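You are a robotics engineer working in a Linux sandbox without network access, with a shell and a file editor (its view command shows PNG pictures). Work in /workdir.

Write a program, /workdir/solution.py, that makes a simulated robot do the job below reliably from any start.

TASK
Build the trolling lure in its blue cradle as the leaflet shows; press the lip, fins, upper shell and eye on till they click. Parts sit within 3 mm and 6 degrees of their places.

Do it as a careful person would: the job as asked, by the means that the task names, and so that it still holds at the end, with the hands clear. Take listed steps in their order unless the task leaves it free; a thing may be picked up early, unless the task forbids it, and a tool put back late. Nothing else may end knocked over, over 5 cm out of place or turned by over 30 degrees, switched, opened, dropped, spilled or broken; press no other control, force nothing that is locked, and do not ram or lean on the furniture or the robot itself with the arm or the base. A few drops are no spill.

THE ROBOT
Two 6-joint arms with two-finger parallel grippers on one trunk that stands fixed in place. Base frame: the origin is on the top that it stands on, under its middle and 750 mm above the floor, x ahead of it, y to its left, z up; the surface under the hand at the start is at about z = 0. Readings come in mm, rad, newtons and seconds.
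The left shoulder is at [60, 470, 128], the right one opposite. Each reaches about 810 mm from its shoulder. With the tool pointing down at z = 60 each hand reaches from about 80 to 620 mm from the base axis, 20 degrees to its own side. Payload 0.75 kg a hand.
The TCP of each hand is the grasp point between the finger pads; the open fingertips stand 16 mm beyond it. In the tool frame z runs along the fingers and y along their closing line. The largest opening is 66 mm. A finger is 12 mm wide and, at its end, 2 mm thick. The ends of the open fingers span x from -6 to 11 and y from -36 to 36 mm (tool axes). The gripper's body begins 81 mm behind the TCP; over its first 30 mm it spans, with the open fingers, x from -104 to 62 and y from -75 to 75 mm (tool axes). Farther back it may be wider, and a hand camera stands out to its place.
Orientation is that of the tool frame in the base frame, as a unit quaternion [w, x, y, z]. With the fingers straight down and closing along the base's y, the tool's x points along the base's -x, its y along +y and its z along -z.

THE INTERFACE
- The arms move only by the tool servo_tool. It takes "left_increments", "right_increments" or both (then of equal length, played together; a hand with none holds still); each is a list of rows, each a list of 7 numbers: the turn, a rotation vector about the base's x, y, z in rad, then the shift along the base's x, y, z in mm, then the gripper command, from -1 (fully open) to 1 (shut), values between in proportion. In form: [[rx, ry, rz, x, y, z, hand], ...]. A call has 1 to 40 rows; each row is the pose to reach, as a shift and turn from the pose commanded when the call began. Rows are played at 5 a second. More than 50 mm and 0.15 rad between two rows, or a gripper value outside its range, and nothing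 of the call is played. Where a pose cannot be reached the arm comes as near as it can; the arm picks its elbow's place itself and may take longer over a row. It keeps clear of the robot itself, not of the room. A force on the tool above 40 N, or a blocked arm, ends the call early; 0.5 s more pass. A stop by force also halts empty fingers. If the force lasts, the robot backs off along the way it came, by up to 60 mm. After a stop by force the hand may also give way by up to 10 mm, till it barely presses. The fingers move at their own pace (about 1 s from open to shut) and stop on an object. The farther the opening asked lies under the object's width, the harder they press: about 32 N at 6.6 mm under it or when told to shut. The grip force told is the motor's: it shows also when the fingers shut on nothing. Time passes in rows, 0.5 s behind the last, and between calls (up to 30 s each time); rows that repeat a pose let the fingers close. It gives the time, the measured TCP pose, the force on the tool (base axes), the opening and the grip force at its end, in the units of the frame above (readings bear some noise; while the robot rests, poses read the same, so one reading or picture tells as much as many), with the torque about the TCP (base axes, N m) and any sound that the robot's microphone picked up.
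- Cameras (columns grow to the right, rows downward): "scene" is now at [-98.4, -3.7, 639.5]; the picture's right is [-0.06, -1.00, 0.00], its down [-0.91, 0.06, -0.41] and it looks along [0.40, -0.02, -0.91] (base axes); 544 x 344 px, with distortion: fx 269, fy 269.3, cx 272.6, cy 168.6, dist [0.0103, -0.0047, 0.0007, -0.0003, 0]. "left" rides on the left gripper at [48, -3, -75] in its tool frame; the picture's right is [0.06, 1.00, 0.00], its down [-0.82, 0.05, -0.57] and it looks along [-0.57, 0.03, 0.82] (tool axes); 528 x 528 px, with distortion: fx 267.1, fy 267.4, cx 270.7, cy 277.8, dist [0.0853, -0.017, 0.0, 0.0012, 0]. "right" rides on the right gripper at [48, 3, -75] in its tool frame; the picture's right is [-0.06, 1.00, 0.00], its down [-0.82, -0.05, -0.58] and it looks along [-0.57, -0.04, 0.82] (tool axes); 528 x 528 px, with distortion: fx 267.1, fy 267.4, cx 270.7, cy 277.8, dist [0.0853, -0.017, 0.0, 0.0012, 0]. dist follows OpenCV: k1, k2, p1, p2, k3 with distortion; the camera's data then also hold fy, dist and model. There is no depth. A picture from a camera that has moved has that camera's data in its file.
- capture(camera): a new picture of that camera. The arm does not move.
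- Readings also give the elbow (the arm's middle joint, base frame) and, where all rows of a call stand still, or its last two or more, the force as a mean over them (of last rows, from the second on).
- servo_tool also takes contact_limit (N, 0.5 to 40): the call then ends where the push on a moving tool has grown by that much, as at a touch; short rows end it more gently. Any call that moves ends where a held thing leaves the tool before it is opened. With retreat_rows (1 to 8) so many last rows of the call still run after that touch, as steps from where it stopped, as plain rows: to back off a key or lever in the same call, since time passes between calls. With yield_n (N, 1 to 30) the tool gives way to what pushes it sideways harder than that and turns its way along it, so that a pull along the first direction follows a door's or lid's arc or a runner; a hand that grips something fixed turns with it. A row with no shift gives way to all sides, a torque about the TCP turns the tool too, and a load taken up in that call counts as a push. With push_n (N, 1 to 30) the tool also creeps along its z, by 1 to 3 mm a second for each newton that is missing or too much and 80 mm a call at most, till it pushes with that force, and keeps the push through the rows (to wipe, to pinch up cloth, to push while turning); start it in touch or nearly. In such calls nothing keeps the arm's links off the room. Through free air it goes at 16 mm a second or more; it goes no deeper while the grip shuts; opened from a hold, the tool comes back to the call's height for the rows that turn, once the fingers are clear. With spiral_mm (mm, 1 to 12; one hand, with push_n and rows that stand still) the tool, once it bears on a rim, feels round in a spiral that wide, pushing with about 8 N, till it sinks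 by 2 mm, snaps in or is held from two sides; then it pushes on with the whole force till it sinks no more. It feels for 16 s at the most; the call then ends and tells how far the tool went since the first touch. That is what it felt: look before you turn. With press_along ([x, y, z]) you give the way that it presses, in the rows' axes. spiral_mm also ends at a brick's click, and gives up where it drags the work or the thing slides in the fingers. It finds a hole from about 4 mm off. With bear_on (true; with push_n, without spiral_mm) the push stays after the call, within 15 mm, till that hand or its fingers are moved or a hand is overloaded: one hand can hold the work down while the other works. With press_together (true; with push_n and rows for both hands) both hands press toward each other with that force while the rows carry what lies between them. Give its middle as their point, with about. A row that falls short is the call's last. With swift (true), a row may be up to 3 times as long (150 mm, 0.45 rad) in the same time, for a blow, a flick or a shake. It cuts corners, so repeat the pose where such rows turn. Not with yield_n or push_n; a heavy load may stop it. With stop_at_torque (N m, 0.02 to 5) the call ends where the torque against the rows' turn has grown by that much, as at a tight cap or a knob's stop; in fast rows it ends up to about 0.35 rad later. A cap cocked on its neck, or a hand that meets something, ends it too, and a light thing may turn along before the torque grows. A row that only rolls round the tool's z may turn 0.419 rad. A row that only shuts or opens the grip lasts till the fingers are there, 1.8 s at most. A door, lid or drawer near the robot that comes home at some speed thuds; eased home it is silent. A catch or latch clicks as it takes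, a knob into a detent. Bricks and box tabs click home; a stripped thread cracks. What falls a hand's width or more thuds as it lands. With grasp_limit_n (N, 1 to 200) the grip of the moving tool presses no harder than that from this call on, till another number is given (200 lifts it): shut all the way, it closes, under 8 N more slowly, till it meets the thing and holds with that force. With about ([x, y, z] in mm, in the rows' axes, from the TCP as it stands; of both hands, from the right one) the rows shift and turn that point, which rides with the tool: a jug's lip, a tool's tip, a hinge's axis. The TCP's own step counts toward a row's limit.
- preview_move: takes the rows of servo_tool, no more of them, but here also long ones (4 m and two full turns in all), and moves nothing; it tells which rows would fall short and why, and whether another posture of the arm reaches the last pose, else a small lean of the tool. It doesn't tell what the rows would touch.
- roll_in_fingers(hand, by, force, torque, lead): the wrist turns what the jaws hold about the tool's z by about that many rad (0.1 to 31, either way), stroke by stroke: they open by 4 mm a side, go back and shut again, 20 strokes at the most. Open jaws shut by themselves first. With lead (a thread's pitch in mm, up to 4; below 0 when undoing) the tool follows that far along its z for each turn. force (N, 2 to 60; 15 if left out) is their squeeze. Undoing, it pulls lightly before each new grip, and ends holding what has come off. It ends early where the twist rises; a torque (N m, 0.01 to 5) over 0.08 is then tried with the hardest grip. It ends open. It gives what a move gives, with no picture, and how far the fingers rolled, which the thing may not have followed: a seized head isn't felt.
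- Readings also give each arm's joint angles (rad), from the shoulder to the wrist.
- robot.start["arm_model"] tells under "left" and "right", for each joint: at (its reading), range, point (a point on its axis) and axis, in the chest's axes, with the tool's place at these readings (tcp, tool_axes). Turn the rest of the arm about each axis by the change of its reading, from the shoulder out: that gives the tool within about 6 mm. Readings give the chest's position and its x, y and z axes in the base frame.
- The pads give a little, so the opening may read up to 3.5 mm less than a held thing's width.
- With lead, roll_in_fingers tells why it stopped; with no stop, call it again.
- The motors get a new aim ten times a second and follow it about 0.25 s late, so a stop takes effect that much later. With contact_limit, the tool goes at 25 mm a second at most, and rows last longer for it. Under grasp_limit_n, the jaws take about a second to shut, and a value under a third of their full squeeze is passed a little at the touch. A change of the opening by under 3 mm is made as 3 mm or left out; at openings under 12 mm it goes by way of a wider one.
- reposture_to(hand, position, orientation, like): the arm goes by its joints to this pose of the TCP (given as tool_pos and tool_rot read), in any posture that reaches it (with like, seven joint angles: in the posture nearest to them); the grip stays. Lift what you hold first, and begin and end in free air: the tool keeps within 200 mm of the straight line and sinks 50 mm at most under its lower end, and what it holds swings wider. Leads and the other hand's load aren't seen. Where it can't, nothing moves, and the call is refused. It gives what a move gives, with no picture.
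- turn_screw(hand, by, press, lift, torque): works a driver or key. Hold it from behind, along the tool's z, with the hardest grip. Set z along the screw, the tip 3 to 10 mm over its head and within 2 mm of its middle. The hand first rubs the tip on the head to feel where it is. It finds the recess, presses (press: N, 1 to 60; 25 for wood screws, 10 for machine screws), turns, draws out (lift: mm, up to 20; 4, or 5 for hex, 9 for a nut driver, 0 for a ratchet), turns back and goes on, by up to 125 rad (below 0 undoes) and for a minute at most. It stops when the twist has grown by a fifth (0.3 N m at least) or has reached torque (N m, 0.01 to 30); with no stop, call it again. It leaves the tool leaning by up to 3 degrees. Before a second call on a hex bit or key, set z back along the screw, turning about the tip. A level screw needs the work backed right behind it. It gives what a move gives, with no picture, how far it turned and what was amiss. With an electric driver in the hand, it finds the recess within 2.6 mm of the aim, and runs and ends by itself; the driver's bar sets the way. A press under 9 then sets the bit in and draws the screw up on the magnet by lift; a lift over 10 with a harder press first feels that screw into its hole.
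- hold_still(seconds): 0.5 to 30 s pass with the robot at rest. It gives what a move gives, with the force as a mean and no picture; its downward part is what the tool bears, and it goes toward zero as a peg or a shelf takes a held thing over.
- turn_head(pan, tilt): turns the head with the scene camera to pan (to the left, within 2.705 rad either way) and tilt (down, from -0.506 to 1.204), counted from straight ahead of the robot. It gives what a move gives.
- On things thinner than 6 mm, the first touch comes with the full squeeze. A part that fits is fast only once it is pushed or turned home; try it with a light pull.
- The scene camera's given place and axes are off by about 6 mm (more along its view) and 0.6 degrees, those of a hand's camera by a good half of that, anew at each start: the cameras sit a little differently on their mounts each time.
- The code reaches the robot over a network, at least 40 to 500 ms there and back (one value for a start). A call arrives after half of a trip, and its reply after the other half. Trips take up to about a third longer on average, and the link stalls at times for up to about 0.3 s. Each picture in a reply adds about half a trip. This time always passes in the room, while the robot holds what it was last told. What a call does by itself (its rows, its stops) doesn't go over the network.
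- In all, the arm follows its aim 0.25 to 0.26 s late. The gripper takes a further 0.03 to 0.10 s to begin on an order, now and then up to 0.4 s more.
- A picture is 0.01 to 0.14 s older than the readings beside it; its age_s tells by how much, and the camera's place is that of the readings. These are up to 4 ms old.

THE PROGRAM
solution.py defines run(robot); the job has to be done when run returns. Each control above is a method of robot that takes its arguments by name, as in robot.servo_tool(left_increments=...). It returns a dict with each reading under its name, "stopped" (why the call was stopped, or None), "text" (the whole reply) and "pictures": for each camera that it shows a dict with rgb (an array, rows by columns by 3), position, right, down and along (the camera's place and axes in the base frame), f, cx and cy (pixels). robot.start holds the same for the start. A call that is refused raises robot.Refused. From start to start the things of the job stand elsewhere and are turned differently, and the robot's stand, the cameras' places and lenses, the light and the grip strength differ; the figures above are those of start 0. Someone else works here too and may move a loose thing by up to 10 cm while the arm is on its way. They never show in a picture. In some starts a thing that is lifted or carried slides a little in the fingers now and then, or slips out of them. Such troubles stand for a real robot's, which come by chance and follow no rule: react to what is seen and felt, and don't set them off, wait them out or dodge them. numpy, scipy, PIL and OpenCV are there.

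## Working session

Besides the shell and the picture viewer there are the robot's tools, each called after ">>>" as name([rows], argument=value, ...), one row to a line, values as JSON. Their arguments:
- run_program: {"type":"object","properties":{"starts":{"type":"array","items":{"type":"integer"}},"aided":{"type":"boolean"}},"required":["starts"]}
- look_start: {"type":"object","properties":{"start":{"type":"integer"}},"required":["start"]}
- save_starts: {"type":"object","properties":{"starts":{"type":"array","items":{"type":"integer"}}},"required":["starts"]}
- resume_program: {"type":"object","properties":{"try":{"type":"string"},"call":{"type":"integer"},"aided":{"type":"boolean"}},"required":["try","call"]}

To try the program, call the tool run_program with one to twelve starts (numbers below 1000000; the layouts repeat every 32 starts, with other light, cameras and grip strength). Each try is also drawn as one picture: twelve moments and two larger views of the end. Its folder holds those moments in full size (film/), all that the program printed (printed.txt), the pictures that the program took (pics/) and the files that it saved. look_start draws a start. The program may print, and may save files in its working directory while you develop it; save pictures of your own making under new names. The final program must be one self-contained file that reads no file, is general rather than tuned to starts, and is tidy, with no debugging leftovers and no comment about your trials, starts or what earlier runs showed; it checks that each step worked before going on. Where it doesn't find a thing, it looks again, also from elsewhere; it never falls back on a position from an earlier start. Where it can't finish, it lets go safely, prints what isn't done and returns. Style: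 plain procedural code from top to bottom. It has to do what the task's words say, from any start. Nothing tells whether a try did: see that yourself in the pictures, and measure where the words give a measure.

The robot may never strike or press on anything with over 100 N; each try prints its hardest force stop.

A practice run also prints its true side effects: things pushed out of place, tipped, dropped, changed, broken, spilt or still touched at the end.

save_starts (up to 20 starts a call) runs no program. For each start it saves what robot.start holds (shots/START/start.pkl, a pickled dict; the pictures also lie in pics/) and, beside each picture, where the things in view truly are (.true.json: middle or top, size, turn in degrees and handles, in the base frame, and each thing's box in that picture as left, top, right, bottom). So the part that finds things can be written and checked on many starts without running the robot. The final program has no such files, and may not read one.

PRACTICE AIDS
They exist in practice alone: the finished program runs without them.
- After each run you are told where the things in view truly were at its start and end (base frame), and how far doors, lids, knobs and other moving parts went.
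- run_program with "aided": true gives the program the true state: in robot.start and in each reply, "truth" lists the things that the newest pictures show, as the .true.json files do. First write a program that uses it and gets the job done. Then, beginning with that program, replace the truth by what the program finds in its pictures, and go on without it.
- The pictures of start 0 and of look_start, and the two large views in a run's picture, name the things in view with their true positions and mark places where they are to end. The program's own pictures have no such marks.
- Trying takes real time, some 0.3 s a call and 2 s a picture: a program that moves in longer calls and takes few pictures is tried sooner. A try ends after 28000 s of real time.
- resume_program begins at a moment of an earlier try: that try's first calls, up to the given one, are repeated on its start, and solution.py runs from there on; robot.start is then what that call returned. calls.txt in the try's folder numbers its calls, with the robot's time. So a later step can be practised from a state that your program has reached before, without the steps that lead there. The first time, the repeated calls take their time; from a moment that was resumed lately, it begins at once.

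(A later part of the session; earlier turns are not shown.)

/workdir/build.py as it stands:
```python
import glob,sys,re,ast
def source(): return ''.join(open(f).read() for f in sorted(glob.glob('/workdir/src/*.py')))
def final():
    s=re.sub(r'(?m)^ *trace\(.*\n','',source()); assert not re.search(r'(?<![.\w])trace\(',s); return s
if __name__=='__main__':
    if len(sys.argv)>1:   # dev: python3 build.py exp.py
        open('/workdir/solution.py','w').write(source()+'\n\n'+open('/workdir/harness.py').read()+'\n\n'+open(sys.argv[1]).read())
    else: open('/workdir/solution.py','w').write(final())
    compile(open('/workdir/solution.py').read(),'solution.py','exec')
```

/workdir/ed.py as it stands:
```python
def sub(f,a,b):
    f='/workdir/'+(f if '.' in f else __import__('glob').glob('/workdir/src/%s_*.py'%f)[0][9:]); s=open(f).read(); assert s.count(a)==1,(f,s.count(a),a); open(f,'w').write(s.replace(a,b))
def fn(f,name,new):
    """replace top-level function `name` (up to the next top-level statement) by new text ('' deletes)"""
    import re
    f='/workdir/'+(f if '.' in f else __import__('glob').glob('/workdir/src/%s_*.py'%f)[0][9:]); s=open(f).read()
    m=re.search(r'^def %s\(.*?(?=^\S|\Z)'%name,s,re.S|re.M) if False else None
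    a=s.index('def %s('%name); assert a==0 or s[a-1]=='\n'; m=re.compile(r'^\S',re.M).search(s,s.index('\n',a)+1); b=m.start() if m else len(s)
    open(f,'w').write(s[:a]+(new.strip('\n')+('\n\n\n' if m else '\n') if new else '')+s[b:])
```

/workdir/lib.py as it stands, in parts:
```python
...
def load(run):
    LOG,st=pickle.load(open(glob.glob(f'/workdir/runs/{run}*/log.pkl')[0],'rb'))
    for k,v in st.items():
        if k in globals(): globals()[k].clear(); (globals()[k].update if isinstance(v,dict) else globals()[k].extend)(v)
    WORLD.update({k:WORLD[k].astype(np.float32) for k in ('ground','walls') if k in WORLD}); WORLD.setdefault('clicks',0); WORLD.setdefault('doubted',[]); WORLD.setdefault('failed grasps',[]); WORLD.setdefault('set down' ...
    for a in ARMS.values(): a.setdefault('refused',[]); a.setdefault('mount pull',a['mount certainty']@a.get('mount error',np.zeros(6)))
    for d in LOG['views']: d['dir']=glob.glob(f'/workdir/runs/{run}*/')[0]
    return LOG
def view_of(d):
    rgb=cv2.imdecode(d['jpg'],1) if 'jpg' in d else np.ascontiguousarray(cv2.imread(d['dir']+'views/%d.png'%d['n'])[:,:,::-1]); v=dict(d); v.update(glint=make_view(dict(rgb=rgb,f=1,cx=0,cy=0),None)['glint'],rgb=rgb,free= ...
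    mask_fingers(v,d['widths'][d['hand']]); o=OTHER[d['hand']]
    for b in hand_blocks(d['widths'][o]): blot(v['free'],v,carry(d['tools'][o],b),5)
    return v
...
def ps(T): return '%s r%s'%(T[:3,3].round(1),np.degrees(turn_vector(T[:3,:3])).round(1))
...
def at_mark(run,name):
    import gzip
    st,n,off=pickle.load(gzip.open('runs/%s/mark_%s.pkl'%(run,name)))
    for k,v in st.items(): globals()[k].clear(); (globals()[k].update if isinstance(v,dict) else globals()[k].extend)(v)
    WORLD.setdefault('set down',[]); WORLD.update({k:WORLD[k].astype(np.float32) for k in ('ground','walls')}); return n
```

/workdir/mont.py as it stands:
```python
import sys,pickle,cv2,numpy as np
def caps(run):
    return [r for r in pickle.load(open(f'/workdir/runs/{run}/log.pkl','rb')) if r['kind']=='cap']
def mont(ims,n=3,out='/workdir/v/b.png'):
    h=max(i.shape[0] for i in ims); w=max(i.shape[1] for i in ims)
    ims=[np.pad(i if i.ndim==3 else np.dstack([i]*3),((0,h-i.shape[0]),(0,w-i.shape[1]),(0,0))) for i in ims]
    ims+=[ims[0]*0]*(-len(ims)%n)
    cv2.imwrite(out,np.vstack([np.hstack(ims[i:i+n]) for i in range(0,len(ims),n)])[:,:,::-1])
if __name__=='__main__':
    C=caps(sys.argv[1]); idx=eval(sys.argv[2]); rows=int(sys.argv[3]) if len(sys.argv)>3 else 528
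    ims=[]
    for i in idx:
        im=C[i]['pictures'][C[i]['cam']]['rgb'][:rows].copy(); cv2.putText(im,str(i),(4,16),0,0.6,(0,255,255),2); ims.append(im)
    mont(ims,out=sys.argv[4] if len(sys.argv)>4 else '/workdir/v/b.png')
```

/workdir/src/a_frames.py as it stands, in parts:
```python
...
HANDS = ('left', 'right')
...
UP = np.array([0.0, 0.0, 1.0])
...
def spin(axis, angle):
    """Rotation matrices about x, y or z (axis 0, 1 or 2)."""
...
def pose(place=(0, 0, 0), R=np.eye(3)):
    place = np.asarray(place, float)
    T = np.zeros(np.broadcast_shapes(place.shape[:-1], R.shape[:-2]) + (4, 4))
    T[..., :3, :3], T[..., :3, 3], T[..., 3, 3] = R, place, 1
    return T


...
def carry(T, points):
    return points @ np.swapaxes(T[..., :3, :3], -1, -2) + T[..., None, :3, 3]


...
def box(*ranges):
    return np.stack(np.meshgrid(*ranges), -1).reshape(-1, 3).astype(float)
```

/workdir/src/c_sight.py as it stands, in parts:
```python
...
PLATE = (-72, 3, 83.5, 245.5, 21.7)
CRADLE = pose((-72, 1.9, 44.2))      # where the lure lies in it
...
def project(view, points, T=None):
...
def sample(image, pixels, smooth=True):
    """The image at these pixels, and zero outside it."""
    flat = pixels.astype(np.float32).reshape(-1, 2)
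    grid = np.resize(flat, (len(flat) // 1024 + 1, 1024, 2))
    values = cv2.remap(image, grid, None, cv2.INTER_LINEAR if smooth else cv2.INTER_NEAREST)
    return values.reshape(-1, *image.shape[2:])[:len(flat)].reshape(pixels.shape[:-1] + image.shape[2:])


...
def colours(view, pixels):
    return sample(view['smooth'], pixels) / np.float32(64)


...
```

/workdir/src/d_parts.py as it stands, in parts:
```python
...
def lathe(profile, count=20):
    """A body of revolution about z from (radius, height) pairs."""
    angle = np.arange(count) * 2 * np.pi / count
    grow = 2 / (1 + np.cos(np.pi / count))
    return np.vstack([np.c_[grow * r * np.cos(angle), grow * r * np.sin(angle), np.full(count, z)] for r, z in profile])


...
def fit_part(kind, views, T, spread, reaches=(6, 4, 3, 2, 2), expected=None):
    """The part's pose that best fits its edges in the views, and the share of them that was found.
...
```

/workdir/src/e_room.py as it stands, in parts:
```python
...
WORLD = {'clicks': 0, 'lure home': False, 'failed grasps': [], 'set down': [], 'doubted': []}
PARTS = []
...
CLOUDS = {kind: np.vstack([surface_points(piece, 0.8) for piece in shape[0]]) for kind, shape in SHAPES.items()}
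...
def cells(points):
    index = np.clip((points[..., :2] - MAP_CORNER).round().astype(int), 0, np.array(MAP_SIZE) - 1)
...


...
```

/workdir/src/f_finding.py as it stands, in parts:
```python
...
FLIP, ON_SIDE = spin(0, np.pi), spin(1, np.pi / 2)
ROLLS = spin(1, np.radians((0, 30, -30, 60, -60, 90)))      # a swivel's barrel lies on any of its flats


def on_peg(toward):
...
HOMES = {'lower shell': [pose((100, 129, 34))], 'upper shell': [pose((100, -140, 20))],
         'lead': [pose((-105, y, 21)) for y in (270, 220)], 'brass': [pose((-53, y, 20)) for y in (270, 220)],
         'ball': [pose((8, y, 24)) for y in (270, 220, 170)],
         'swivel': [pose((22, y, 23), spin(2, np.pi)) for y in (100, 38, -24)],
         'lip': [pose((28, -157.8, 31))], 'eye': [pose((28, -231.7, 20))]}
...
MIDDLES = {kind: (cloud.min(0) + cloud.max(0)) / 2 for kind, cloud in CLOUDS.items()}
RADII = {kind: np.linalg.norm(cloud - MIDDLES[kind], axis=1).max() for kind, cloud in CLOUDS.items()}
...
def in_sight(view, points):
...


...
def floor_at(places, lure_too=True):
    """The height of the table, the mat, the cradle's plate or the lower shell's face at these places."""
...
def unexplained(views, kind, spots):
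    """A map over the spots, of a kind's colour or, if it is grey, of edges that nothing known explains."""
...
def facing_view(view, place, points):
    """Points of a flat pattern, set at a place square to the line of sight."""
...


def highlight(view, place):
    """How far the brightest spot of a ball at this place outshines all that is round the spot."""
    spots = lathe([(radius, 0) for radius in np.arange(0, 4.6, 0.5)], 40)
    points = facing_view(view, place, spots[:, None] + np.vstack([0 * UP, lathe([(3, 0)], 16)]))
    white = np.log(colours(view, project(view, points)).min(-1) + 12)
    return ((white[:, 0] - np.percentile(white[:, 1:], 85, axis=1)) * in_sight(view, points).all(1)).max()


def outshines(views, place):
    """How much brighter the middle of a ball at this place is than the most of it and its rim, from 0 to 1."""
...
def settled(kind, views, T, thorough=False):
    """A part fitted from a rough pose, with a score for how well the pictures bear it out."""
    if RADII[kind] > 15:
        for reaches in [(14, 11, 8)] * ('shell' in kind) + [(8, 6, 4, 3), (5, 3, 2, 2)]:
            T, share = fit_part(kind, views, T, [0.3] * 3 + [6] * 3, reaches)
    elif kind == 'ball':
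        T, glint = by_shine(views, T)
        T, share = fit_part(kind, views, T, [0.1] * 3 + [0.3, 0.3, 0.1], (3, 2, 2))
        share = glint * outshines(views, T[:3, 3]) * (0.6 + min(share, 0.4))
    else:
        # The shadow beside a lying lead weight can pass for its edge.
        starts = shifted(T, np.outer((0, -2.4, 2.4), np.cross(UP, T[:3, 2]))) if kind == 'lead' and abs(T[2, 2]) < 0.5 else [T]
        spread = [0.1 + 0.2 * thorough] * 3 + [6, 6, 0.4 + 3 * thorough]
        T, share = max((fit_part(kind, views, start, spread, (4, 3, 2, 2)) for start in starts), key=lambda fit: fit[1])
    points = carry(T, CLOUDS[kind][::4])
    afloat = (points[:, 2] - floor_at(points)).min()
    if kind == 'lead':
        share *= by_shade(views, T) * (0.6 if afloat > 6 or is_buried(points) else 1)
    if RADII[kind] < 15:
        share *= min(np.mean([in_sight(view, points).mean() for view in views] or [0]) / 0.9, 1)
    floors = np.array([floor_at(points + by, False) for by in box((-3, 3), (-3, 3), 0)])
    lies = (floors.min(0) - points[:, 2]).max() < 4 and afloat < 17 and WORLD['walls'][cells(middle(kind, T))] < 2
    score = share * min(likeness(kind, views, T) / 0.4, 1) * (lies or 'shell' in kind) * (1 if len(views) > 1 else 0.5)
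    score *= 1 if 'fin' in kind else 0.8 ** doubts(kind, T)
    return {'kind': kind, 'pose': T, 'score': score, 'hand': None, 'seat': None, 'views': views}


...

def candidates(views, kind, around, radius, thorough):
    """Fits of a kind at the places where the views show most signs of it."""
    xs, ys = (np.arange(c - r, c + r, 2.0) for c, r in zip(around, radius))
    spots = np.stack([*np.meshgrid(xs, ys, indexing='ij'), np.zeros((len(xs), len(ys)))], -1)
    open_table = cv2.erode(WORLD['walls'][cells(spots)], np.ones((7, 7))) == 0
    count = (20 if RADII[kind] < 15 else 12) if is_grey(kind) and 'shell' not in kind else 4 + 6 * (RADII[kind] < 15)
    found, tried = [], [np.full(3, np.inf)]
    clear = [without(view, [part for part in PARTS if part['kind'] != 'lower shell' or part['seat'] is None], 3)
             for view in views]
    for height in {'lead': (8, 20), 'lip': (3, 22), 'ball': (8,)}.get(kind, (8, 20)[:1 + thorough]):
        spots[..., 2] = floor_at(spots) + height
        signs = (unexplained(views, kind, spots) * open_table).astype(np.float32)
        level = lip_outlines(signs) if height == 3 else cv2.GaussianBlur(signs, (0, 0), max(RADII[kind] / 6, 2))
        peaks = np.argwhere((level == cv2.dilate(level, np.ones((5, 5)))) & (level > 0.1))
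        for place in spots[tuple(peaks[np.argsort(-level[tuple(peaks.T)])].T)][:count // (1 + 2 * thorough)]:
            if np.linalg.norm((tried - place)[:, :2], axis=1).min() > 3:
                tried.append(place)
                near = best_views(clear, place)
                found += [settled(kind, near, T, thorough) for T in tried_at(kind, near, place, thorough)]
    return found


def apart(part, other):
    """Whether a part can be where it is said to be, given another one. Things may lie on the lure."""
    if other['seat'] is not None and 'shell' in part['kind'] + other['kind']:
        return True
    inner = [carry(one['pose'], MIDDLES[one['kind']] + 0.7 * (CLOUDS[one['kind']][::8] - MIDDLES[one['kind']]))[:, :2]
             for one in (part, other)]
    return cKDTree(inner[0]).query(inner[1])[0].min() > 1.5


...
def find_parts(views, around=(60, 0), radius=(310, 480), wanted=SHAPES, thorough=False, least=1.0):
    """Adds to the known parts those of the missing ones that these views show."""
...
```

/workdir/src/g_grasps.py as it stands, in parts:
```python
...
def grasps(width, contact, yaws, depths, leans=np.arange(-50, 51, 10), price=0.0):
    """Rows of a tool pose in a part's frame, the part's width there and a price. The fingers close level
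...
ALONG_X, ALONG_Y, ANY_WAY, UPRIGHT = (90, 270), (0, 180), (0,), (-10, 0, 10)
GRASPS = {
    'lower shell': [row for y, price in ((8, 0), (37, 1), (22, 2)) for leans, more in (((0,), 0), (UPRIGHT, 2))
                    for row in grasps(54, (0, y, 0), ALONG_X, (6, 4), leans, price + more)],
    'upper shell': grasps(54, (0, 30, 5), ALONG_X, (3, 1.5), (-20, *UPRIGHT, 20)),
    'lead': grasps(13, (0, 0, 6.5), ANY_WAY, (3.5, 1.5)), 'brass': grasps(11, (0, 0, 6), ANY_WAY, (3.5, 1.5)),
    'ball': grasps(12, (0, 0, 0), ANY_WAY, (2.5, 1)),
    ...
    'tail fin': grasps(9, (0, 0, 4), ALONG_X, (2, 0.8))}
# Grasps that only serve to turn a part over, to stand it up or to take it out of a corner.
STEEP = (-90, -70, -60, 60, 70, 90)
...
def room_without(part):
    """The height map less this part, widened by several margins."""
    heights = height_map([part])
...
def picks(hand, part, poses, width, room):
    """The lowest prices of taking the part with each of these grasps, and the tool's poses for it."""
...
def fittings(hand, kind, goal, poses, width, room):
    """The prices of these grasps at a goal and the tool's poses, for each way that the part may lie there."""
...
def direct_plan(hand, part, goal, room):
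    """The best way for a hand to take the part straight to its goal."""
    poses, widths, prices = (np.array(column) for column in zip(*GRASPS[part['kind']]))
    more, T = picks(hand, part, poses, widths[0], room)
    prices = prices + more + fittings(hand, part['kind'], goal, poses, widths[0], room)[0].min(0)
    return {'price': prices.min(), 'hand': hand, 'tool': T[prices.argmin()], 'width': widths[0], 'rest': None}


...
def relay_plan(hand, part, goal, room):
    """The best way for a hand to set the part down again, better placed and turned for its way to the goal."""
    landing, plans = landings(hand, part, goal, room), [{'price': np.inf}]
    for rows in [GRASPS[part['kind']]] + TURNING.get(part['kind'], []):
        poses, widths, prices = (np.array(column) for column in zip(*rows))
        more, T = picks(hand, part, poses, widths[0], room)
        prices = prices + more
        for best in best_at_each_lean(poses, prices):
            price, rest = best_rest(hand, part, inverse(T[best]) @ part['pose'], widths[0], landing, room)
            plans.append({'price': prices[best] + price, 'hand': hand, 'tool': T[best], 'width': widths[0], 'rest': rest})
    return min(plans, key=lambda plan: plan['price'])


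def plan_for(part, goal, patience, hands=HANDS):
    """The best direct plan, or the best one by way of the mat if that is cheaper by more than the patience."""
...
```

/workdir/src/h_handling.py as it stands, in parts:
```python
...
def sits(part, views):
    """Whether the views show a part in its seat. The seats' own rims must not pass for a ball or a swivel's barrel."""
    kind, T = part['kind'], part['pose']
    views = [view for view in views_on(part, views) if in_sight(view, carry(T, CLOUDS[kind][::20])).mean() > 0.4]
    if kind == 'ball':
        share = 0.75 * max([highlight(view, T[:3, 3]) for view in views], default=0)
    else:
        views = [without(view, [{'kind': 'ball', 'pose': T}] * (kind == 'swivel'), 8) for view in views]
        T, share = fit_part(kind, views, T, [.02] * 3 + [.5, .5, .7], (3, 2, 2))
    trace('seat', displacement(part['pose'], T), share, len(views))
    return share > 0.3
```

View /workdir/v/b.png

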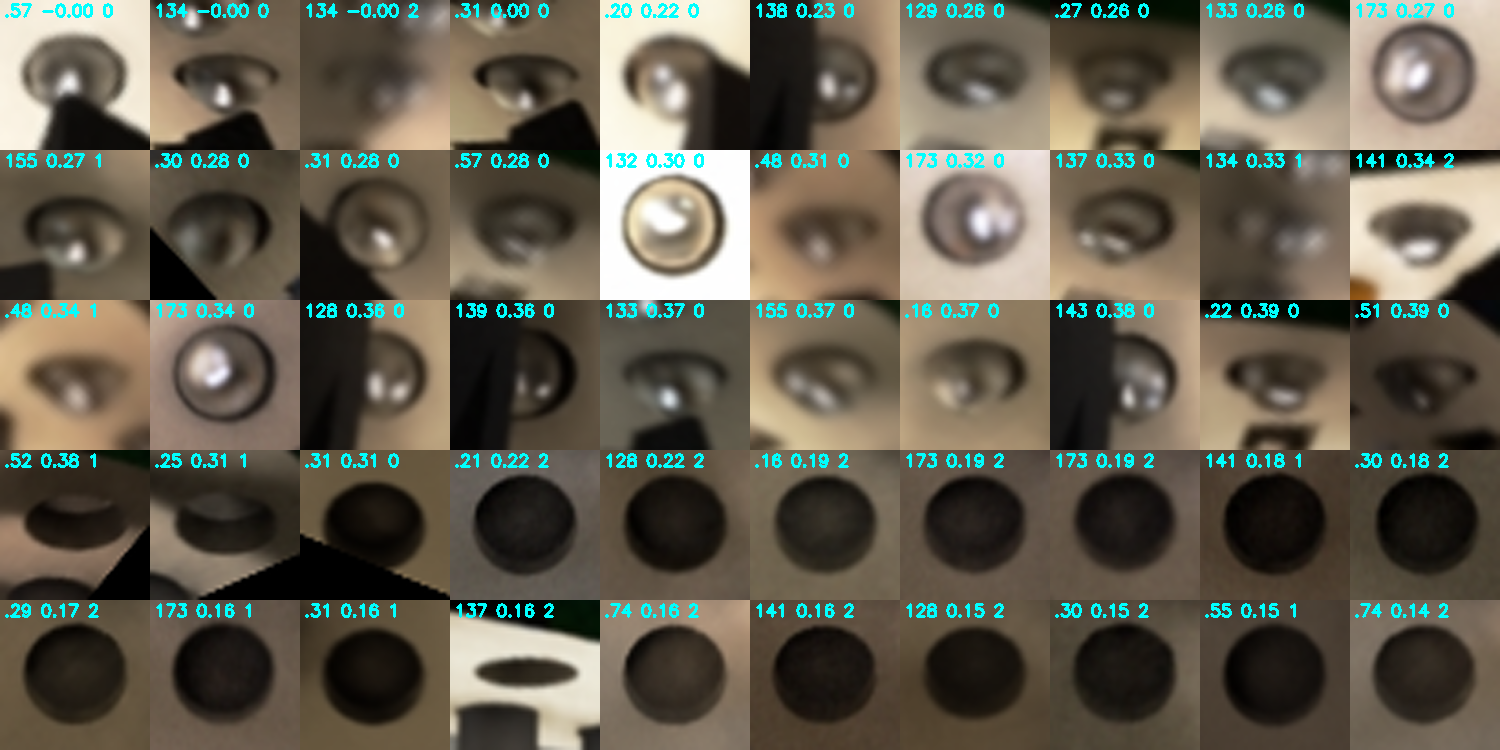

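```bash
cd /workdir; cat > t112.py <<'E'
exec(open('lib.py').read())
D=pickle.load(open('balls.pkl','rb'))+pickle.load(open('balls2.pkl','rb'))
def feat(P,rr=3,pc=85,R=4.5,k=.5,fp=50):
    out=[]
    for rgb,seen,ray,dist in P:
        W=np.log(rgb.min(-1)+12).astype(np.float32)
        c=box(np.arange(-R,R+.1,.5),np.arange(-R,R+.1,.5),0)[:,:2]; c=c[np.hypot(*c.T)<=R]
        ring=lathe([(rr,0)],16)[:,:2]
        at=lambda p: sample(W,20+2*p)
        ok=sample(seen.astype(np.uint8),20+2*(c[:,None]+ring),False).all(-1)
        mid=at(c); face=np.percentile(at(lathe([(9.5,0)],24)[:,:2]),fp)
        out.append(((mid-np.percentile(at(c[:,None]+ring),pc,axis=-1)+k*np.minimum(mid-face,0))*ok).max())
    return out
f=np.array([d[3] for d in D])
for kw in (dict(k=0),dict(k=.3),dict(k=.5),dict(k=.5,fp=75),dict(k=.5,fp=75,pc=75),dict(k=.5,fp=75,rr=3.5),dict(k=.3,fp=75,rr=3.5,pc=75)):
    s=np.array([max(feat(d[6],**kw)) for d in D])
    print(kw,np.sort(s[f])[4:24],np.sort(s[~f])[::-1][:8])
E
python3 t112.py
```

```text
{'k': 0} [0.22 0.23 0.26 0.26 0.26 0.27 0.27 0.28 0.28 0.28 0.3  0.31 0.32 0.33 0.33 0.34 0.34 0.34 0.36 0.36] [0.38 0.31 0.31 0.22 0.22 0.19 0.19 0.19]
{'k': 0.3} [0.14 0.23 0.26 0.26 0.26 0.27 0.27 0.28 0.28 0.28 0.29 0.31 0.32 0.33 0.33 0.34 0.34 0.34 0.34 0.34] [0.38 0.3  0.16 0.13 0.11 0.11 0.09 0.09]
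{'k': 0.5} [0.08 0.23 0.26 0.26 0.26 0.27 0.27 0.28 0.28 0.28 0.29 0.31 0.32 0.32 0.33 0.33 0.34 0.34 0.34 0.34] [0.38 0.3  0.16 0.11 0.11 0.11 0.09 0.09]
{'k': 0.5, 'fp': 75} [0.07 0.13 0.22 0.23 0.25 0.26 0.26 0.26 0.27 0.28 0.28 0.28 0.29 0.29 0.31 0.32 0.33 0.34 0.34 0.34] [0.38 0.15 0.11 0.11 0.09 0.09 0.09 0.08]
{'k': 0.5, 'fp': 75, 'pc': 75} [0.1  0.18 0.3  0.31 0.33 0.33 0.33 0.34 0.35 0.36 0.38 0.38 0.38 0.39 0.39 0.42 0.42 0.44 0.44 0.45] [0.49 0.43 0.23 0.19 0.15 0.14 0.14 0.14]
{'k': 0.5, 'fp': 75, 'rr': 3.5} [ 0.   -0.    0.06  0.09  0.1   0.13  0.14  0.15  0.18  0.18  0.18  0.19  0.19  0.2   0.2   0.21  0.25  0.25  0.26  0.27] [0.41 0.23 0.2  0.11 0.09 0.09 0.09 0.08]
{'k': 0.3, 'fp': 75, 'rr': 3.5, 'pc': 75} [-0.    0.    0.12  0.14  0.2   0.21  0.22  0.22  0.24  0.25  0.26  0.27  0.28  0.28  0.3   0.31  0.32  0.32  0.34  0.36] [0.72 0.42 0.34 0.32 0.24 0.24 0.22 0.17]
```

```bash
cd /workdir; cat > t113.py <<'E'
exec(open('lib.py').read())
print(RADII)
def less_lines(signs, n=31):
    signs = cv2.GaussianBlur(signs, (0, 0), 1)
    lines = []
    for angle in np.radians(np.arange(0, 180, 7.5)):
        kernel = np.zeros((n, n), np.uint8)
        kernel[tuple((n//2 + np.outer((np.cos(angle), np.sin(angle)), np.arange(-(n//2), n//2+1))).round().astype(int))] = 1
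        lines.append(cv2.morphologyEx(signs, cv2.MORPH_OPEN, kernel))
    return signs - np.max(lines, axis=0)
def ranks(views,kind,P0,around=(60,0),radius=(310,480)):
    out=[]
    xs, ys = (np.arange(c - r, c + r, 2.0) for c, r in zip(around, radius))
    spots = np.stack([*np.meshgrid(xs, ys, indexing='ij'), np.zeros((len(xs), len(ys)))], -1)
    open_table = cv2.erode(WORLD['walls'][cells(spots)], np.ones((7, 7))) == 0
    for height in (8,20):
        spots[..., 2] = floor_at(spots) + height
        raw = unexplained(views, kind, spots).astype(np.float32)
        row=[]
        for signs in (raw*open_table, less_lines(raw)*open_table, (.2*raw+.8*less_lines(raw))*open_table):
            level = cv2.GaussianBlur(signs.astype(np.float32), (0, 0), max(RADII[kind] / 6, 2))
            peaks = np.argwhere((level == cv2.dilate(level, np.ones((5, 5)))) & (level > 0.1))
            P=spots[tuple(peaks[np.argsort(-level[tuple(peaks.T)])].T)]
            r=[]
            for p in P0:
                d=np.linalg.norm(P[:,:2]-p[:2],axis=1); i=np.where(d<7)[0]
                r.append(int(i[0]) if len(i) else 99)
            row.append(r)
        out.append(row)
    return np.min(out,axis=0).tolist()
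if __name__=='__main__':
  for run in sys.argv[1:]:
    L=load(run); at_mark(run,'lower shell0')
    P0=[p['pose'][:3,3] for p in PARTS if p['kind']=='lead' and min(np.linalg.norm(h[:3,3]-p['pose'][:3,3]) for h in HOMES['lead'])>4]
    if '149' in run: P0.append(np.array([-64,303,21.]))
    if not P0: continue
    PARTS[:]=[p for p in PARTS if p['kind'] not in('lead','ball')]
    V=[view_of(d) for d in L['views'] if d['tag']=='survey' and d['widths'][d['hand']]>60]
    print(run,[p.round().tolist() for p in P0],ranks(V,'lead',P0),flush=True)
    if '149' in run:
        at_mark(run,'lead1'); V=[view_of(d) for d in L['views'] if d['tag']==('lead',1)]
        print('search',ranks(V[:20],'lead',P0[-1:],(-15,190),(225,280)))
E
(python3 t113.py $(ls runs | grep -E '^(045|042)_start') > o1.txt &  python3 t113.py $(ls runs | grep -E '^(038|037)_start') > o2.txt; wait); tail -n +2 o1.txt;  cat o2.txt
```

```text
042_start128 [[-139.0, 239.0, 21.0], [-141.0, 282.0, 21.0]] [[20, 19], [3, 4], [3, 4]]
042_start129 [[139.0, 258.0, 21.0], [-58.0, 245.0, 21.0]] [[5, 3], [3, 0], [1, 0]]
042_start130 [[-132.0, 285.0, 21.0], [-27.0, 165.0, 21.0]] [[5, 11], [0, 1], [0, 1]]
042_start131 [[-152.0, 194.0, 11.0], [-79.0, 266.0, 21.0]] [[1, 8], [0, 2], [0, 2]]
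042_start132 [[82.0, 257.0, 21.0], [-80.0, 299.0, 21.0]] [[9, 14], [6, 1], [3, 1]]
042_start133 [[-153.0, 53.0, 11.0], [-101.0, 161.0, 21.0]] [[1, 10], [0, 1], [0, 1]]
042_start134 [[-5.0, 286.0, 21.0], [-36.0, 151.0, 21.0]] [[2, 6], [0, 1], [0, 1]]
042_start135 [[-135.0, 205.0, 21.0], [53.0, 271.0, 21.0]] [[7, 20], [0, 1], [0, 1]]
042_start136 [[-141.0, 81.0, 21.0], [8.0, 251.0, 21.0]] [[3, 17], [0, 7], [0, 7]]
042_start137 [[-154.0, 97.0, 11.0], [-89.0, 186.0, 21.0]] [[1, 17], [0, 1], [0, 1]]
042_start139 [[153.0, 215.0, 7.0], [-18.0, 186.0, 21.0]] [[99, 12], [99, 8], [99, 6]]
042_start141 [[46.0, 237.0, 21.0]] [[19], [3], [3]]
045_start138 [[-80.0, 168.0, 21.0], [-124.0, 231.0, 21.0]] [[11, 4], [1, 0], [1, 0]]
045_start140 [[4.0, 330.0, 11.0], [20.0, 285.0, 21.0]] [[3, 3], [1, 2], [1, 2]]
045_start142 [[-27.0, 292.0, 21.0], [-119.0, 239.0, 21.0]] [[8, 10], [2, 1], [2, 1]]
045_start143 [[-137.0, 4.0, 21.0], [-140.0, 222.0, 21.0]] [[5, 14], [1, 3], [0, 3]]
045_start145 [[-73.0, 302.0, 21.0], [-119.0, 186.0, 21.0]] [[12, 15], [1, 3], [1, 3]]
045_start149 [[-164.0, 168.0, 7.0], [-64.0, 303.0, 21.0]] [[0, 25], [0, 6], [0, 5]]
search [[99], [6], [6]]
045_start151 [[-99.0, 299.0, 21.0], [111.0, 297.0, 21.0]] [[11, 3], [11, 0], [10, 0]]
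045_start153 [[-152.0, 281.0, 11.0]] [[1], [0], [0]]
045_start155 [[0.0, 249.0, 21.0], [-96.0, 155.0, 21.0]] [[9, 3], [1, 0], [1, 0]]
045_start160 [[-141.0, 282.0, 21.0]] [[24], [3], [0]]
045_start165 [[-153.0, 53.0, 11.0], [-101.0, 161.0, 21.0]] [[4, 10], [1, 0], [1, 0]]
045_start173 [[2.0, 250.0, 21.0], [46.0, 237.0, 21.0]] [[14, 16], [1, 3], [2, 3]]
{'lower shell': np.float64(107.14520399429344), 'upper shell': np.float64(107.14520399429344), 'lead': np.float64(12.268755046698663), 'brass': np.float64(10.977323545353428), 'ball': np.float64(6.077411510288935), 'swivel': np.float64(17.889151896205373), 'lip': np.float64(26.34051062527072), 'belly fin': np.float64(20.01682955111504), 'back fin': np.float64(27.114671008325086), 'tail fin': np.float64(27.314616377164285), 'eye': np.float64(7.761078310514756)}
037_start16 [[90.0, 319.0, 11.0], [10.0, 328.0, 11.0]] [[6, 3], [9, 2], [5, 2]]
037_start17 [[-73.0, 302.0, 21.0], [-119.0, 186.0, 21.0]] [[31, 6], [3, 0], [3, 0]]
037_start18 [[22.0, 330.0, 11.0], [-27.0, 333.0, 6.0]] [[8, 0], [1, 0], [1, 0]]
037_start19 [[-26.0, 254.0, 21.0], [11.0, 332.0, 7.0]] [[18, 0], [2, 1], [2, 1]]
037_start20 [[-92.0, 168.0, 21.0], [-114.0, 303.0, 21.0]] [[7, 10], [0, 2], [0, 2]]
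037_start21 [[-64.0, 303.0, 21.0]] [[12], [5], [4]]
037_start22 [[-170.0, 122.0, 7.0], [60.0, 286.0, 21.0]] [[0, 7], [0, 3], [0, 3]]
037_start23 [[111.0, 297.0, 21.0]] [[9], [0], [0]]
037_start24 [[-78.0, 263.0, 21.0], [-158.0, 129.0, 6.0]] [[5, 0], [1, 0], [1, 0]]
037_start25 [[-152.0, 281.0, 11.0], [-34.0, 205.0, 21.0]] [[2, 20], [0, 2], [0, 2]]
037_start26 [[-156.0, 156.0, 11.0], [53.0, 295.0, 21.0]] [[9, 18], [0, 1], [0, 1]]
037_start27 [[0.0, 249.0, 21.0], [-96.0, 155.0, 21.0]] [[6, 3], [1, 0], [1, 0]]
038_start28 [[-142.0, -65.0, 21.0], [-97.0, 329.0, 11.0]] [[3, 9], [0, 1], [0, 1]]
038_start29 [[-130.0, 149.0, 21.0], [92.0, 306.0, 21.0]] [[12, 18], [0, 1], [0, 1]]
038_start30 [[-139.0, 248.0, 21.0], [51.0, 255.0, 21.0]] [[14, 9], [4, 1], [4, 1]]
038_start31 [[-134.0, 232.0, 21.0], [63.0, 270.0, 21.0]] [[6, 16], [4, 2], [4, 2]]
038_start48 [[90.0, 319.0, 11.0], [10.0, 328.0, 11.0]] [[1, 6], [0, 1], [0, 1]]
038_start51 [[11.0, 332.0, 6.0]] [[0], [0], [0]]
038_start52 [[-114.0, 303.0, 21.0], [-92.0, 168.0, 21.0]] [[14, 2], [1, 0], [1, 0]]
038_start55 [[111.0, 297.0, 21.0], [-99.0, 299.0, 21.0]] [[3, 20], [0, 12], [0, 11]]
038_start56 [[-158.0, 128.0, 7.0], [-78.0, 263.0, 21.0]] [[1, 3], [0, 1], [0, 1]]
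038_start57 [[-152.0, 281.0, 11.0]] [[2], [0], [0]]
038_start58 [[-156.0, 156.0, 11.0], [53.0, 295.0, 21.0]] [[13, 22], [0, 1], [0, 1]]
038_start74 [[-124.0, 231.0, 21.0], [-80.0, 168.0, 21.0]] [[14, 11], [2, 1], [3, 1]]
```

```bash
cd /workdir; cp -r src old/src_045b 2>/dev/null; cat > e1.py <<'E'
exec(open('ed.py').read())
sub('f','''def candidates(views, kind, around, radius, thorough):''','''def long_lines(signs):
    """What straight lines, longer than any small part, make up of a map of 2 mm to the cell."""
    kernels = np.zeros((24, 31, 31), np.uint8)
    for kernel, angle in zip(kernels, np.radians(np.arange(0, 180, 7.5))):
        kernel[tuple((15 + np.outer((np.cos(angle), np.sin(angle)), np.arange(-15, 16))).round().astype(int))] = 1
    return np.max([cv2.morphologyEx(cv2.GaussianBlur(signs, (0, 0), 1), cv2.MORPH_OPEN, kernel) for kernel in kernels], axis=0)


def candidates(views, kind, around, radius, thorough):''')
sub('f','''        signs = (unexplained(views, kind, spots) * open_table).astype(np.float32)
''','''        signs = unexplained(views, kind, spots).astype(np.float32)
        signs = (signs - 0.8 * long_lines(signs) if kind in ('lead', 'swivel') else signs) * open_table
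''')
fn('f','highlight','''def highlight(view, place):
    """How far the brightest spot of a ball seated here outshines all round the spot; less if it is duller than the shell."""
    spots = lathe([(radius, 0) for radius in np.arange(0, 4.6, 0.5)], 40)
    points = facing_view(view, place, spots[:, None] + np.vstack([0 * UP, lathe([(3, 0)], 16)]))
    white, face = (np.log(colours(view, project(view, at)).min(-1) + 12)
                   for at in (points, facing_view(view, place, lathe([(9.5, 0)], 24))))
    lead = white[:, 0] - np.percentile(white[:, 1:], 85, axis=1) + 0.5 * np.minimum(white[:, 0] - np.percentile(face, 75), 0)
    return (lead * in_sight(view, points).all(1)).max()
'''.replace('lead','ahead'))
sub('h','share = 0.75 * max([highlight','share = 1.5 * max([highlight')
fn('f','apart','''def apart(part, other):
    """Whether a part can be where it is said to be, given another one. Things may lie on the lure, and a shell on things."""
    if 'shell' in part['kind'] or 'shell' in other['kind'] and other['seat'] is not None:
        return True
    inner = [carry(one['pose'], MIDDLES[one['kind']] + (0.7 if one['seat'] is None else 1)
                   * (CLOUDS[one['kind']][::8] - MIDDLES[one['kind']]))[:, :2] for one in (part, other)]
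    return cKDTree(inner[0]).query(inner[1])[0].min() > 1.5
''')
sub('f','''    if RADII[kind] > 15:
        for reaches in [(14, 11, 8)] * ('shell' in kind) + [(8, 6, 4, 3), (5, 3, 2, 2)]:
            T, share = fit_part(kind, views, T, [0.3] * 3 + [6] * 3, reaches)
''','''    if RADII[kind] > 15:
        fits = []
        for start in T @ ROLLED[:3 if kind == 'lower shell' else 1]:
            for reaches in [(14, 11, 8)] * ('shell' in kind) + [(8, 6, 4, 3), (5, 3, 2, 2)]:
                start, share = fit_part(kind, views, start, [0.3] * 3 + [6] * 3, reaches)
            fits.append((share - 0.1 * bool(fits), start, share))
        _, T, share = max(fits, key=lambda fit: fit[0])
''')
sub('f','''# a swivel's barrel lies on any of its flats
''','''# a swivel's barrel lies on any of its flats
ROLLED = pose(np.outer((0, 4, 4), UP), ROLLS[:3])           # the lower shell may lie over to either side
''')
sub('g','''# Grasps that only serve''','''# A lower shell that lies over to one side is taken at a slant to its face.
GRASPS['lower shell'] += [(pose(R=spin(1, side * cant)) @ T, width, price)
                          for cant, width in ((0.26, 53), (0.52, 50)) for side in (1, -1) for y in (8, 22, 37)
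                          for T, _, price in grasps(width, (0, y, 0), ALONG_X, (3.5 + 27 * np.sin(cant),), (0,), 4 + 10 * cant)]
# Grasps that only serve''')
sub('g',"""'tool': T[prices.argmin()], 'width': widths[0], 'rest': None}""","""'tool': T[prices.argmin()], 'width': widths[prices.argmin()], 'rest': None}""")
sub('g',"""'tool': T[best], 'width': widths[0], 'rest': rest})""","""'tool': T[best], 'width': widths[best], 'rest': rest})""")
E
python3 e1.py; cat multi.py; cat > t114.py <<'E'
exec(open('lib.py').read())
run='045_start165'; L=load(run); at_mark(run,'lower shell0'); PARTS[:]=[p for p in PARTS if p['kind']!='lower shell']
V=[view_of(d) for d in L['views'] if d['n']>=93][:2]
t0=time.time(); find_parts(V,(-48,10),(90,90),['lower shell']); p=PARTS[-1]; print(p['kind'],ps(p['pose']),p['score'],time.time()-t0)
P=CLOUDS['lower shell']; 
for y in (8,22,37):
  for c in (0,.26,.52):
    Q=P[abs(P[:,1]-y)<6]@spin(1,c); print(y,c,Q[:,0].min().round(1),Q[:,0].max().round(1),Q[Q[:,0].argmin(),2].round(1),Q[Q[:,0].argmax(),2].round(1),np.ptp(Q[:,0]).round(1))
print(PLATE)
room=room_without(p)
for h in HANDS:
    poses, widths, prices = (np.array(column) for column in zip(*GRASPS['lower shell']))
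    more,T=picks(h,p,poses,54,room); f=fittings(h,'lower shell',CRADLE,poses,54,room)[0].min(0)
    for i in np.argsort(prices+more+f)[:4]: print(h,i,widths[i],prices[i],more[i].round(1),f[i].round(1),T[i,:3,3].round(),T[i,:3,2].round(2))
pl=plan_for(p,CRADLE,9); print(pl['price'],pl['hand'],pl['width'],pl['rest'] is None)
E
python3 t114.py
```

```text
# python3 multi.py "run:kind:seat[:lastkind:lastseat][:code]" ... : one solution.py for several resumes; prints the calls
import sys,gzip,pickle,os
s=open('exp.py').read(); s=s[:s.index('def experiment')]+"def experiment(robot):\n    t = robot.start['t']\n"
for a in sys.argv[1:]:
    run,kind,seat,*r=a.split('|'); last=(r[0],int(r[1])) if len(r)>1 else (kind,int(seat)); code=r[-1] if len(r)%2 else 'pass'
    n=pickle.load(gzip.open('runs/%s/mark_%s%s.pkl'%(run,kind,seat)))[1]
    t=[c[3]['t'] for c in pickle.load(open('runs/%s/log.pkl'%run,'rb'))[0]['calls'] if c[0]<=n and 't' in c[3]][-1]
    s+="    if abs(t - %r) < 3: restore(%r, %r); %s; return steps(robot, %r, %r)\n"%(t,run,kind+seat,code,(kind,int(seat)),last); print(run,'call',n,'t',t)
s+="    print('no match', t)\n"
open('exp_res.py','w').write(s); os.system('python3 build.py exp_res.py')
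lead [-100.9  161.    21. ] r[-0.  -0.  -0.6] 0.6378376788724015 0.05047440528869629
8 0 -26.4 26.4 0.0 0.0 52.8
8 0.26 -25.5 26.7 -6.8 0.0 52.2
8 0.52 -22.9 26.4 -13.1 1.8 49.3
22 0 -26.7 26.7 0.0 0.0 53.3
22 0.26 -25.8 27.0 -6.9 0.1 52.8
22 0.52 -23.1 26.6 -13.3 1.8 49.8
37 0 -26.8 26.8 0.0 0.0 53.6
37 0.26 -25.9 27.1 -6.9 0.1 53.0
37 0.52 -23.3 26.8 -13.3 1.8 50.0
(-72, 3, 83.5, 245.5, 21.7)
left 1 54 0.0 0.2 0.7 [-103.  169.   15.] [ 0. -0. -1.]
left 3 54 1.2 0.2 0.0 [-103.  169.   17.] [ 0. -0. -1.]
left 17 54 1.0 0.2 0.7 [-110.  197.   15.] [ 0. -0. -1.]
left 19 54 2.2 0.2 0.0 [-110.  197.   17.] [ 0. -0. -1.]
right 0 54 0.0 inf 1.3 [-101.  169.   15.] [ 0. -0. -1.]
right 1 54 0.0 inf inf [-101.  169.   15.] [ 0. -0. -1.]
right 2 54 1.2 inf 0.6 [-101.  169.   17.] [ 0. -0. -1.]
right 3 54 1.2 inf inf [-101.  169.   17.] [ 0. -0. -1.]
0.17866920472792994 left 13 True
```

```bash
cd /workdir; cat > t115.py <<'E'
exec(open('lib.py').read())
run='045_start165'; L=load(run); at_mark(run,'lower shell0'); PARTS[:]=[p for p in PARTS if p['kind']!='lower shell']
V=[view_of(d) for d in L['views'] if d['n']>=93][:30]
ims=[]
for n,r in ((2,90),(6,150),(30,250)):
    xs, ys = np.arange(-48-r,-48+r,2.), np.arange(10-r,10+r,2.)
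    spots = np.stack([*np.meshgrid(xs, ys, indexing='ij'), np.zeros((len(xs), len(ys)))], -1)
    spots[..., 2] = floor_at(spots) + 8
    signs=unexplained(V[:n],'lower shell',spots).astype(np.float32); level=cv2.GaussianBlur(signs,(0,0),18)
    print(n,level.max()); ims+=[cv2.resize(np.clip(a*400,0,255).astype(np.uint8),(400,400)) for a in (signs,level)]
    t0=time.time(); C=candidates(V[:n],'lower shell',(-48,10),(r,r),False); print(['%s%.2f'%(ps(c['pose']),c['score']) for c in sorted(C,key=lambda c:-c['score'])[:2]],time.time()-t0)
mont(ims,2)
E
python3 t115.py
```

```text
2 0.25853446
[] 0.05552864074707031
6 0.24812412
['[-1.1 43.7 32.9] r[  1.5 -33.   -1.6]0.92', '[-1.1 43.7 32.9] r[  1.5 -33.   -1.6]0.92'] 3.8642821311950684
30 0.40955853
['[-1.1 43.7 32.9] r[  1.5 -33.   -1.6]0.92', '[-1.1 43.7 32.9] r[  1.5 -33.   -1.6]0.92'] 6.0787513256073
```

View /workdir/v/b.png

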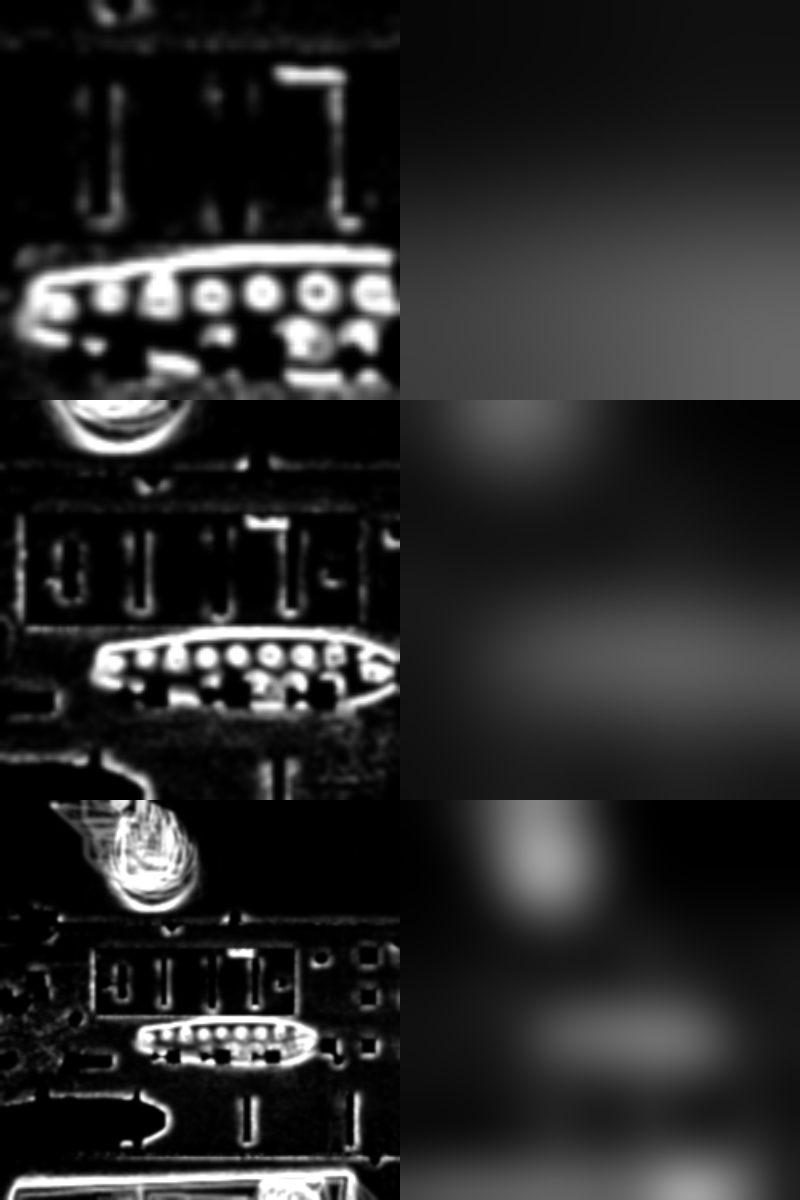

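```bash
cd /workdir; sed -i "s/\[:2\]\$/[:6]/; s/(90,90)/(150,150)/" t114.py; python3 t114.py; grep -n "def sink" -A22 src/b_arm.py;  grep -n "def bear" -A22 src/b_arm.py; grep -n "def aim_grip" -A14 src/b_arm.py
```

```text
lower shell [-1.1 43.7 32.9] r[  1.5 -33.   -1.6] 0.9204061490116777 3.8924403190612793
8 0 -26.4 26.4 0.0 0.0 52.8
8 0.26 -25.5 26.7 -6.8 0.0 52.2
8 0.52 -22.9 26.4 -13.1 1.8 49.3
22 0 -26.7 26.7 0.0 0.0 53.3
22 0.26 -25.8 27.0 -6.9 0.1 52.8
22 0.52 -23.1 26.6 -13.3 1.8 49.8
37 0 -26.8 26.8 0.0 0.0 53.6
37 0.26 -25.9 27.1 -6.9 0.1 53.0
37 0.52 -23.3 26.8 -13.3 1.8 50.0
(-72, 3, 83.5, 245.5, 21.7)
left 0 54 0.0 inf inf [ 2. 52. 28.] [ 0.54  0.02 -0.84]
left 1 54 0.0 inf 0.7 [ 2. 52. 28.] [ 0.54  0.02 -0.84]
left 2 54 1.2 inf inf [ 1. 52. 30.] [ 0.54  0.02 -0.84]
left 3 54 1.2 inf 0.0 [ 1. 52. 30.] [ 0.54  0.02 -0.84]
right 0 54 0.0 inf 1.3 [ 2. 52. 28.] [ 0.54  0.02 -0.84]
right 1 54 0.0 inf inf [ 2. 52. 28.] [ 0.54  0.02 -0.84]
right 2 54 1.2 inf 0.6 [ 1. 52. 30.] [ 0.54  0.02 -0.84]
right 3 54 1.2 inf inf [ 1. 52. 30.] [ 0.54  0.02 -0.84]
inf left 54 True
256:def sink(robot, hand, bottom, force=7):
257-    """Goes straight down to a height, unless the tool comes to bear on something with this force."""
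258-    for _ in range(10):
259-        left = tool(hand)[2, 3] - bottom
260-        if left < 0.6 or ARMS[hand]['force'][2] > force:
261-            break
262-        slide(robot, hand, shift_command(hand, -np.clip(left, 1.2, 2.5) * UP), hold=2)
263-
264-
265-def feel(robot, hand):
266-    """Feels round for a hole with what the hand holds."""
267-    arm = ARMS[hand]
268-    note_reply(robot.servo_tool(**{hand + '_increments': [[0, 0, 0, 0, 0, 0, arm['grip']]] * 3},
269-                                push_n=5, spiral_mm=3, press_along=[0, 0, -1]))
270-    arm['slack'] = -arm['force'] @ tool_slopes(hand)[3:] / STIFFNESS
271-    bear(robot, hand, -3 * UP)
272-
273-
274-def aim_grip(hand, width):
275-    """Sets the opening that the hand's next move takes on."""
276-    ARMS[hand]['grip'] = float(np.clip(1 - width / 33, -1, 1))
277-
278-
247:def bear(robot, hand, force):
248-    """Shifts the command by what the joints must give for the tool to press with this force."""
249-    arm = ARMS[hand]
250-    lacking = force + arm['force']
251-    lacking[:2] *= max(1 - SIDE_FRICTION / (np.linalg.norm(lacking[:2]) + 1e-6), 0)
252-    give = 0.85 * lacking @ tool_slopes(hand)[3:] / STIFFNESS
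253-    return play(robot, hand, forward(hand, arm['q'] + arm['slack'] + np.outer((0.35, 0.7, 1), give)), 3)
254-
255-
256-def sink(robot, hand, bottom, force=7):
257-    """Goes straight down to a height, unless the tool comes to bear on something with this force."""
258-    for _ in range(10):
259-        left = tool(hand)[2, 3] - bottom
260-        if left < 0.6 or ARMS[hand]['force'][2] > force:
261-            break
262-        slide(robot, hand, shift_command(hand, -np.clip(left, 1.2, 2.5) * UP), hold=2)
263-
264-
265-def feel(robot, hand):
266-    """Feels round for a hole with what the hand holds."""
267-    arm = ARMS[hand]
268-    note_reply(robot.servo_tool(**{hand + '_increments': [[0, 0, 0, 0, 0, 0, arm['grip']]] * 3},
269-                                push_n=5, spiral_mm=3, press_along=[0, 0, -1]))
274:def aim_grip(hand, width):
275-    """Sets the opening that the hand's next move takes on."""
276-    ARMS[hand]['grip'] = float(np.clip(1 - width / 33, -1, 1))
277-
278-
279-def open_to(robot, hand, width):
280-    aim_grip(hand, width)
281-    slide(robot, hand, (0, 0, 0), hold=2)
```

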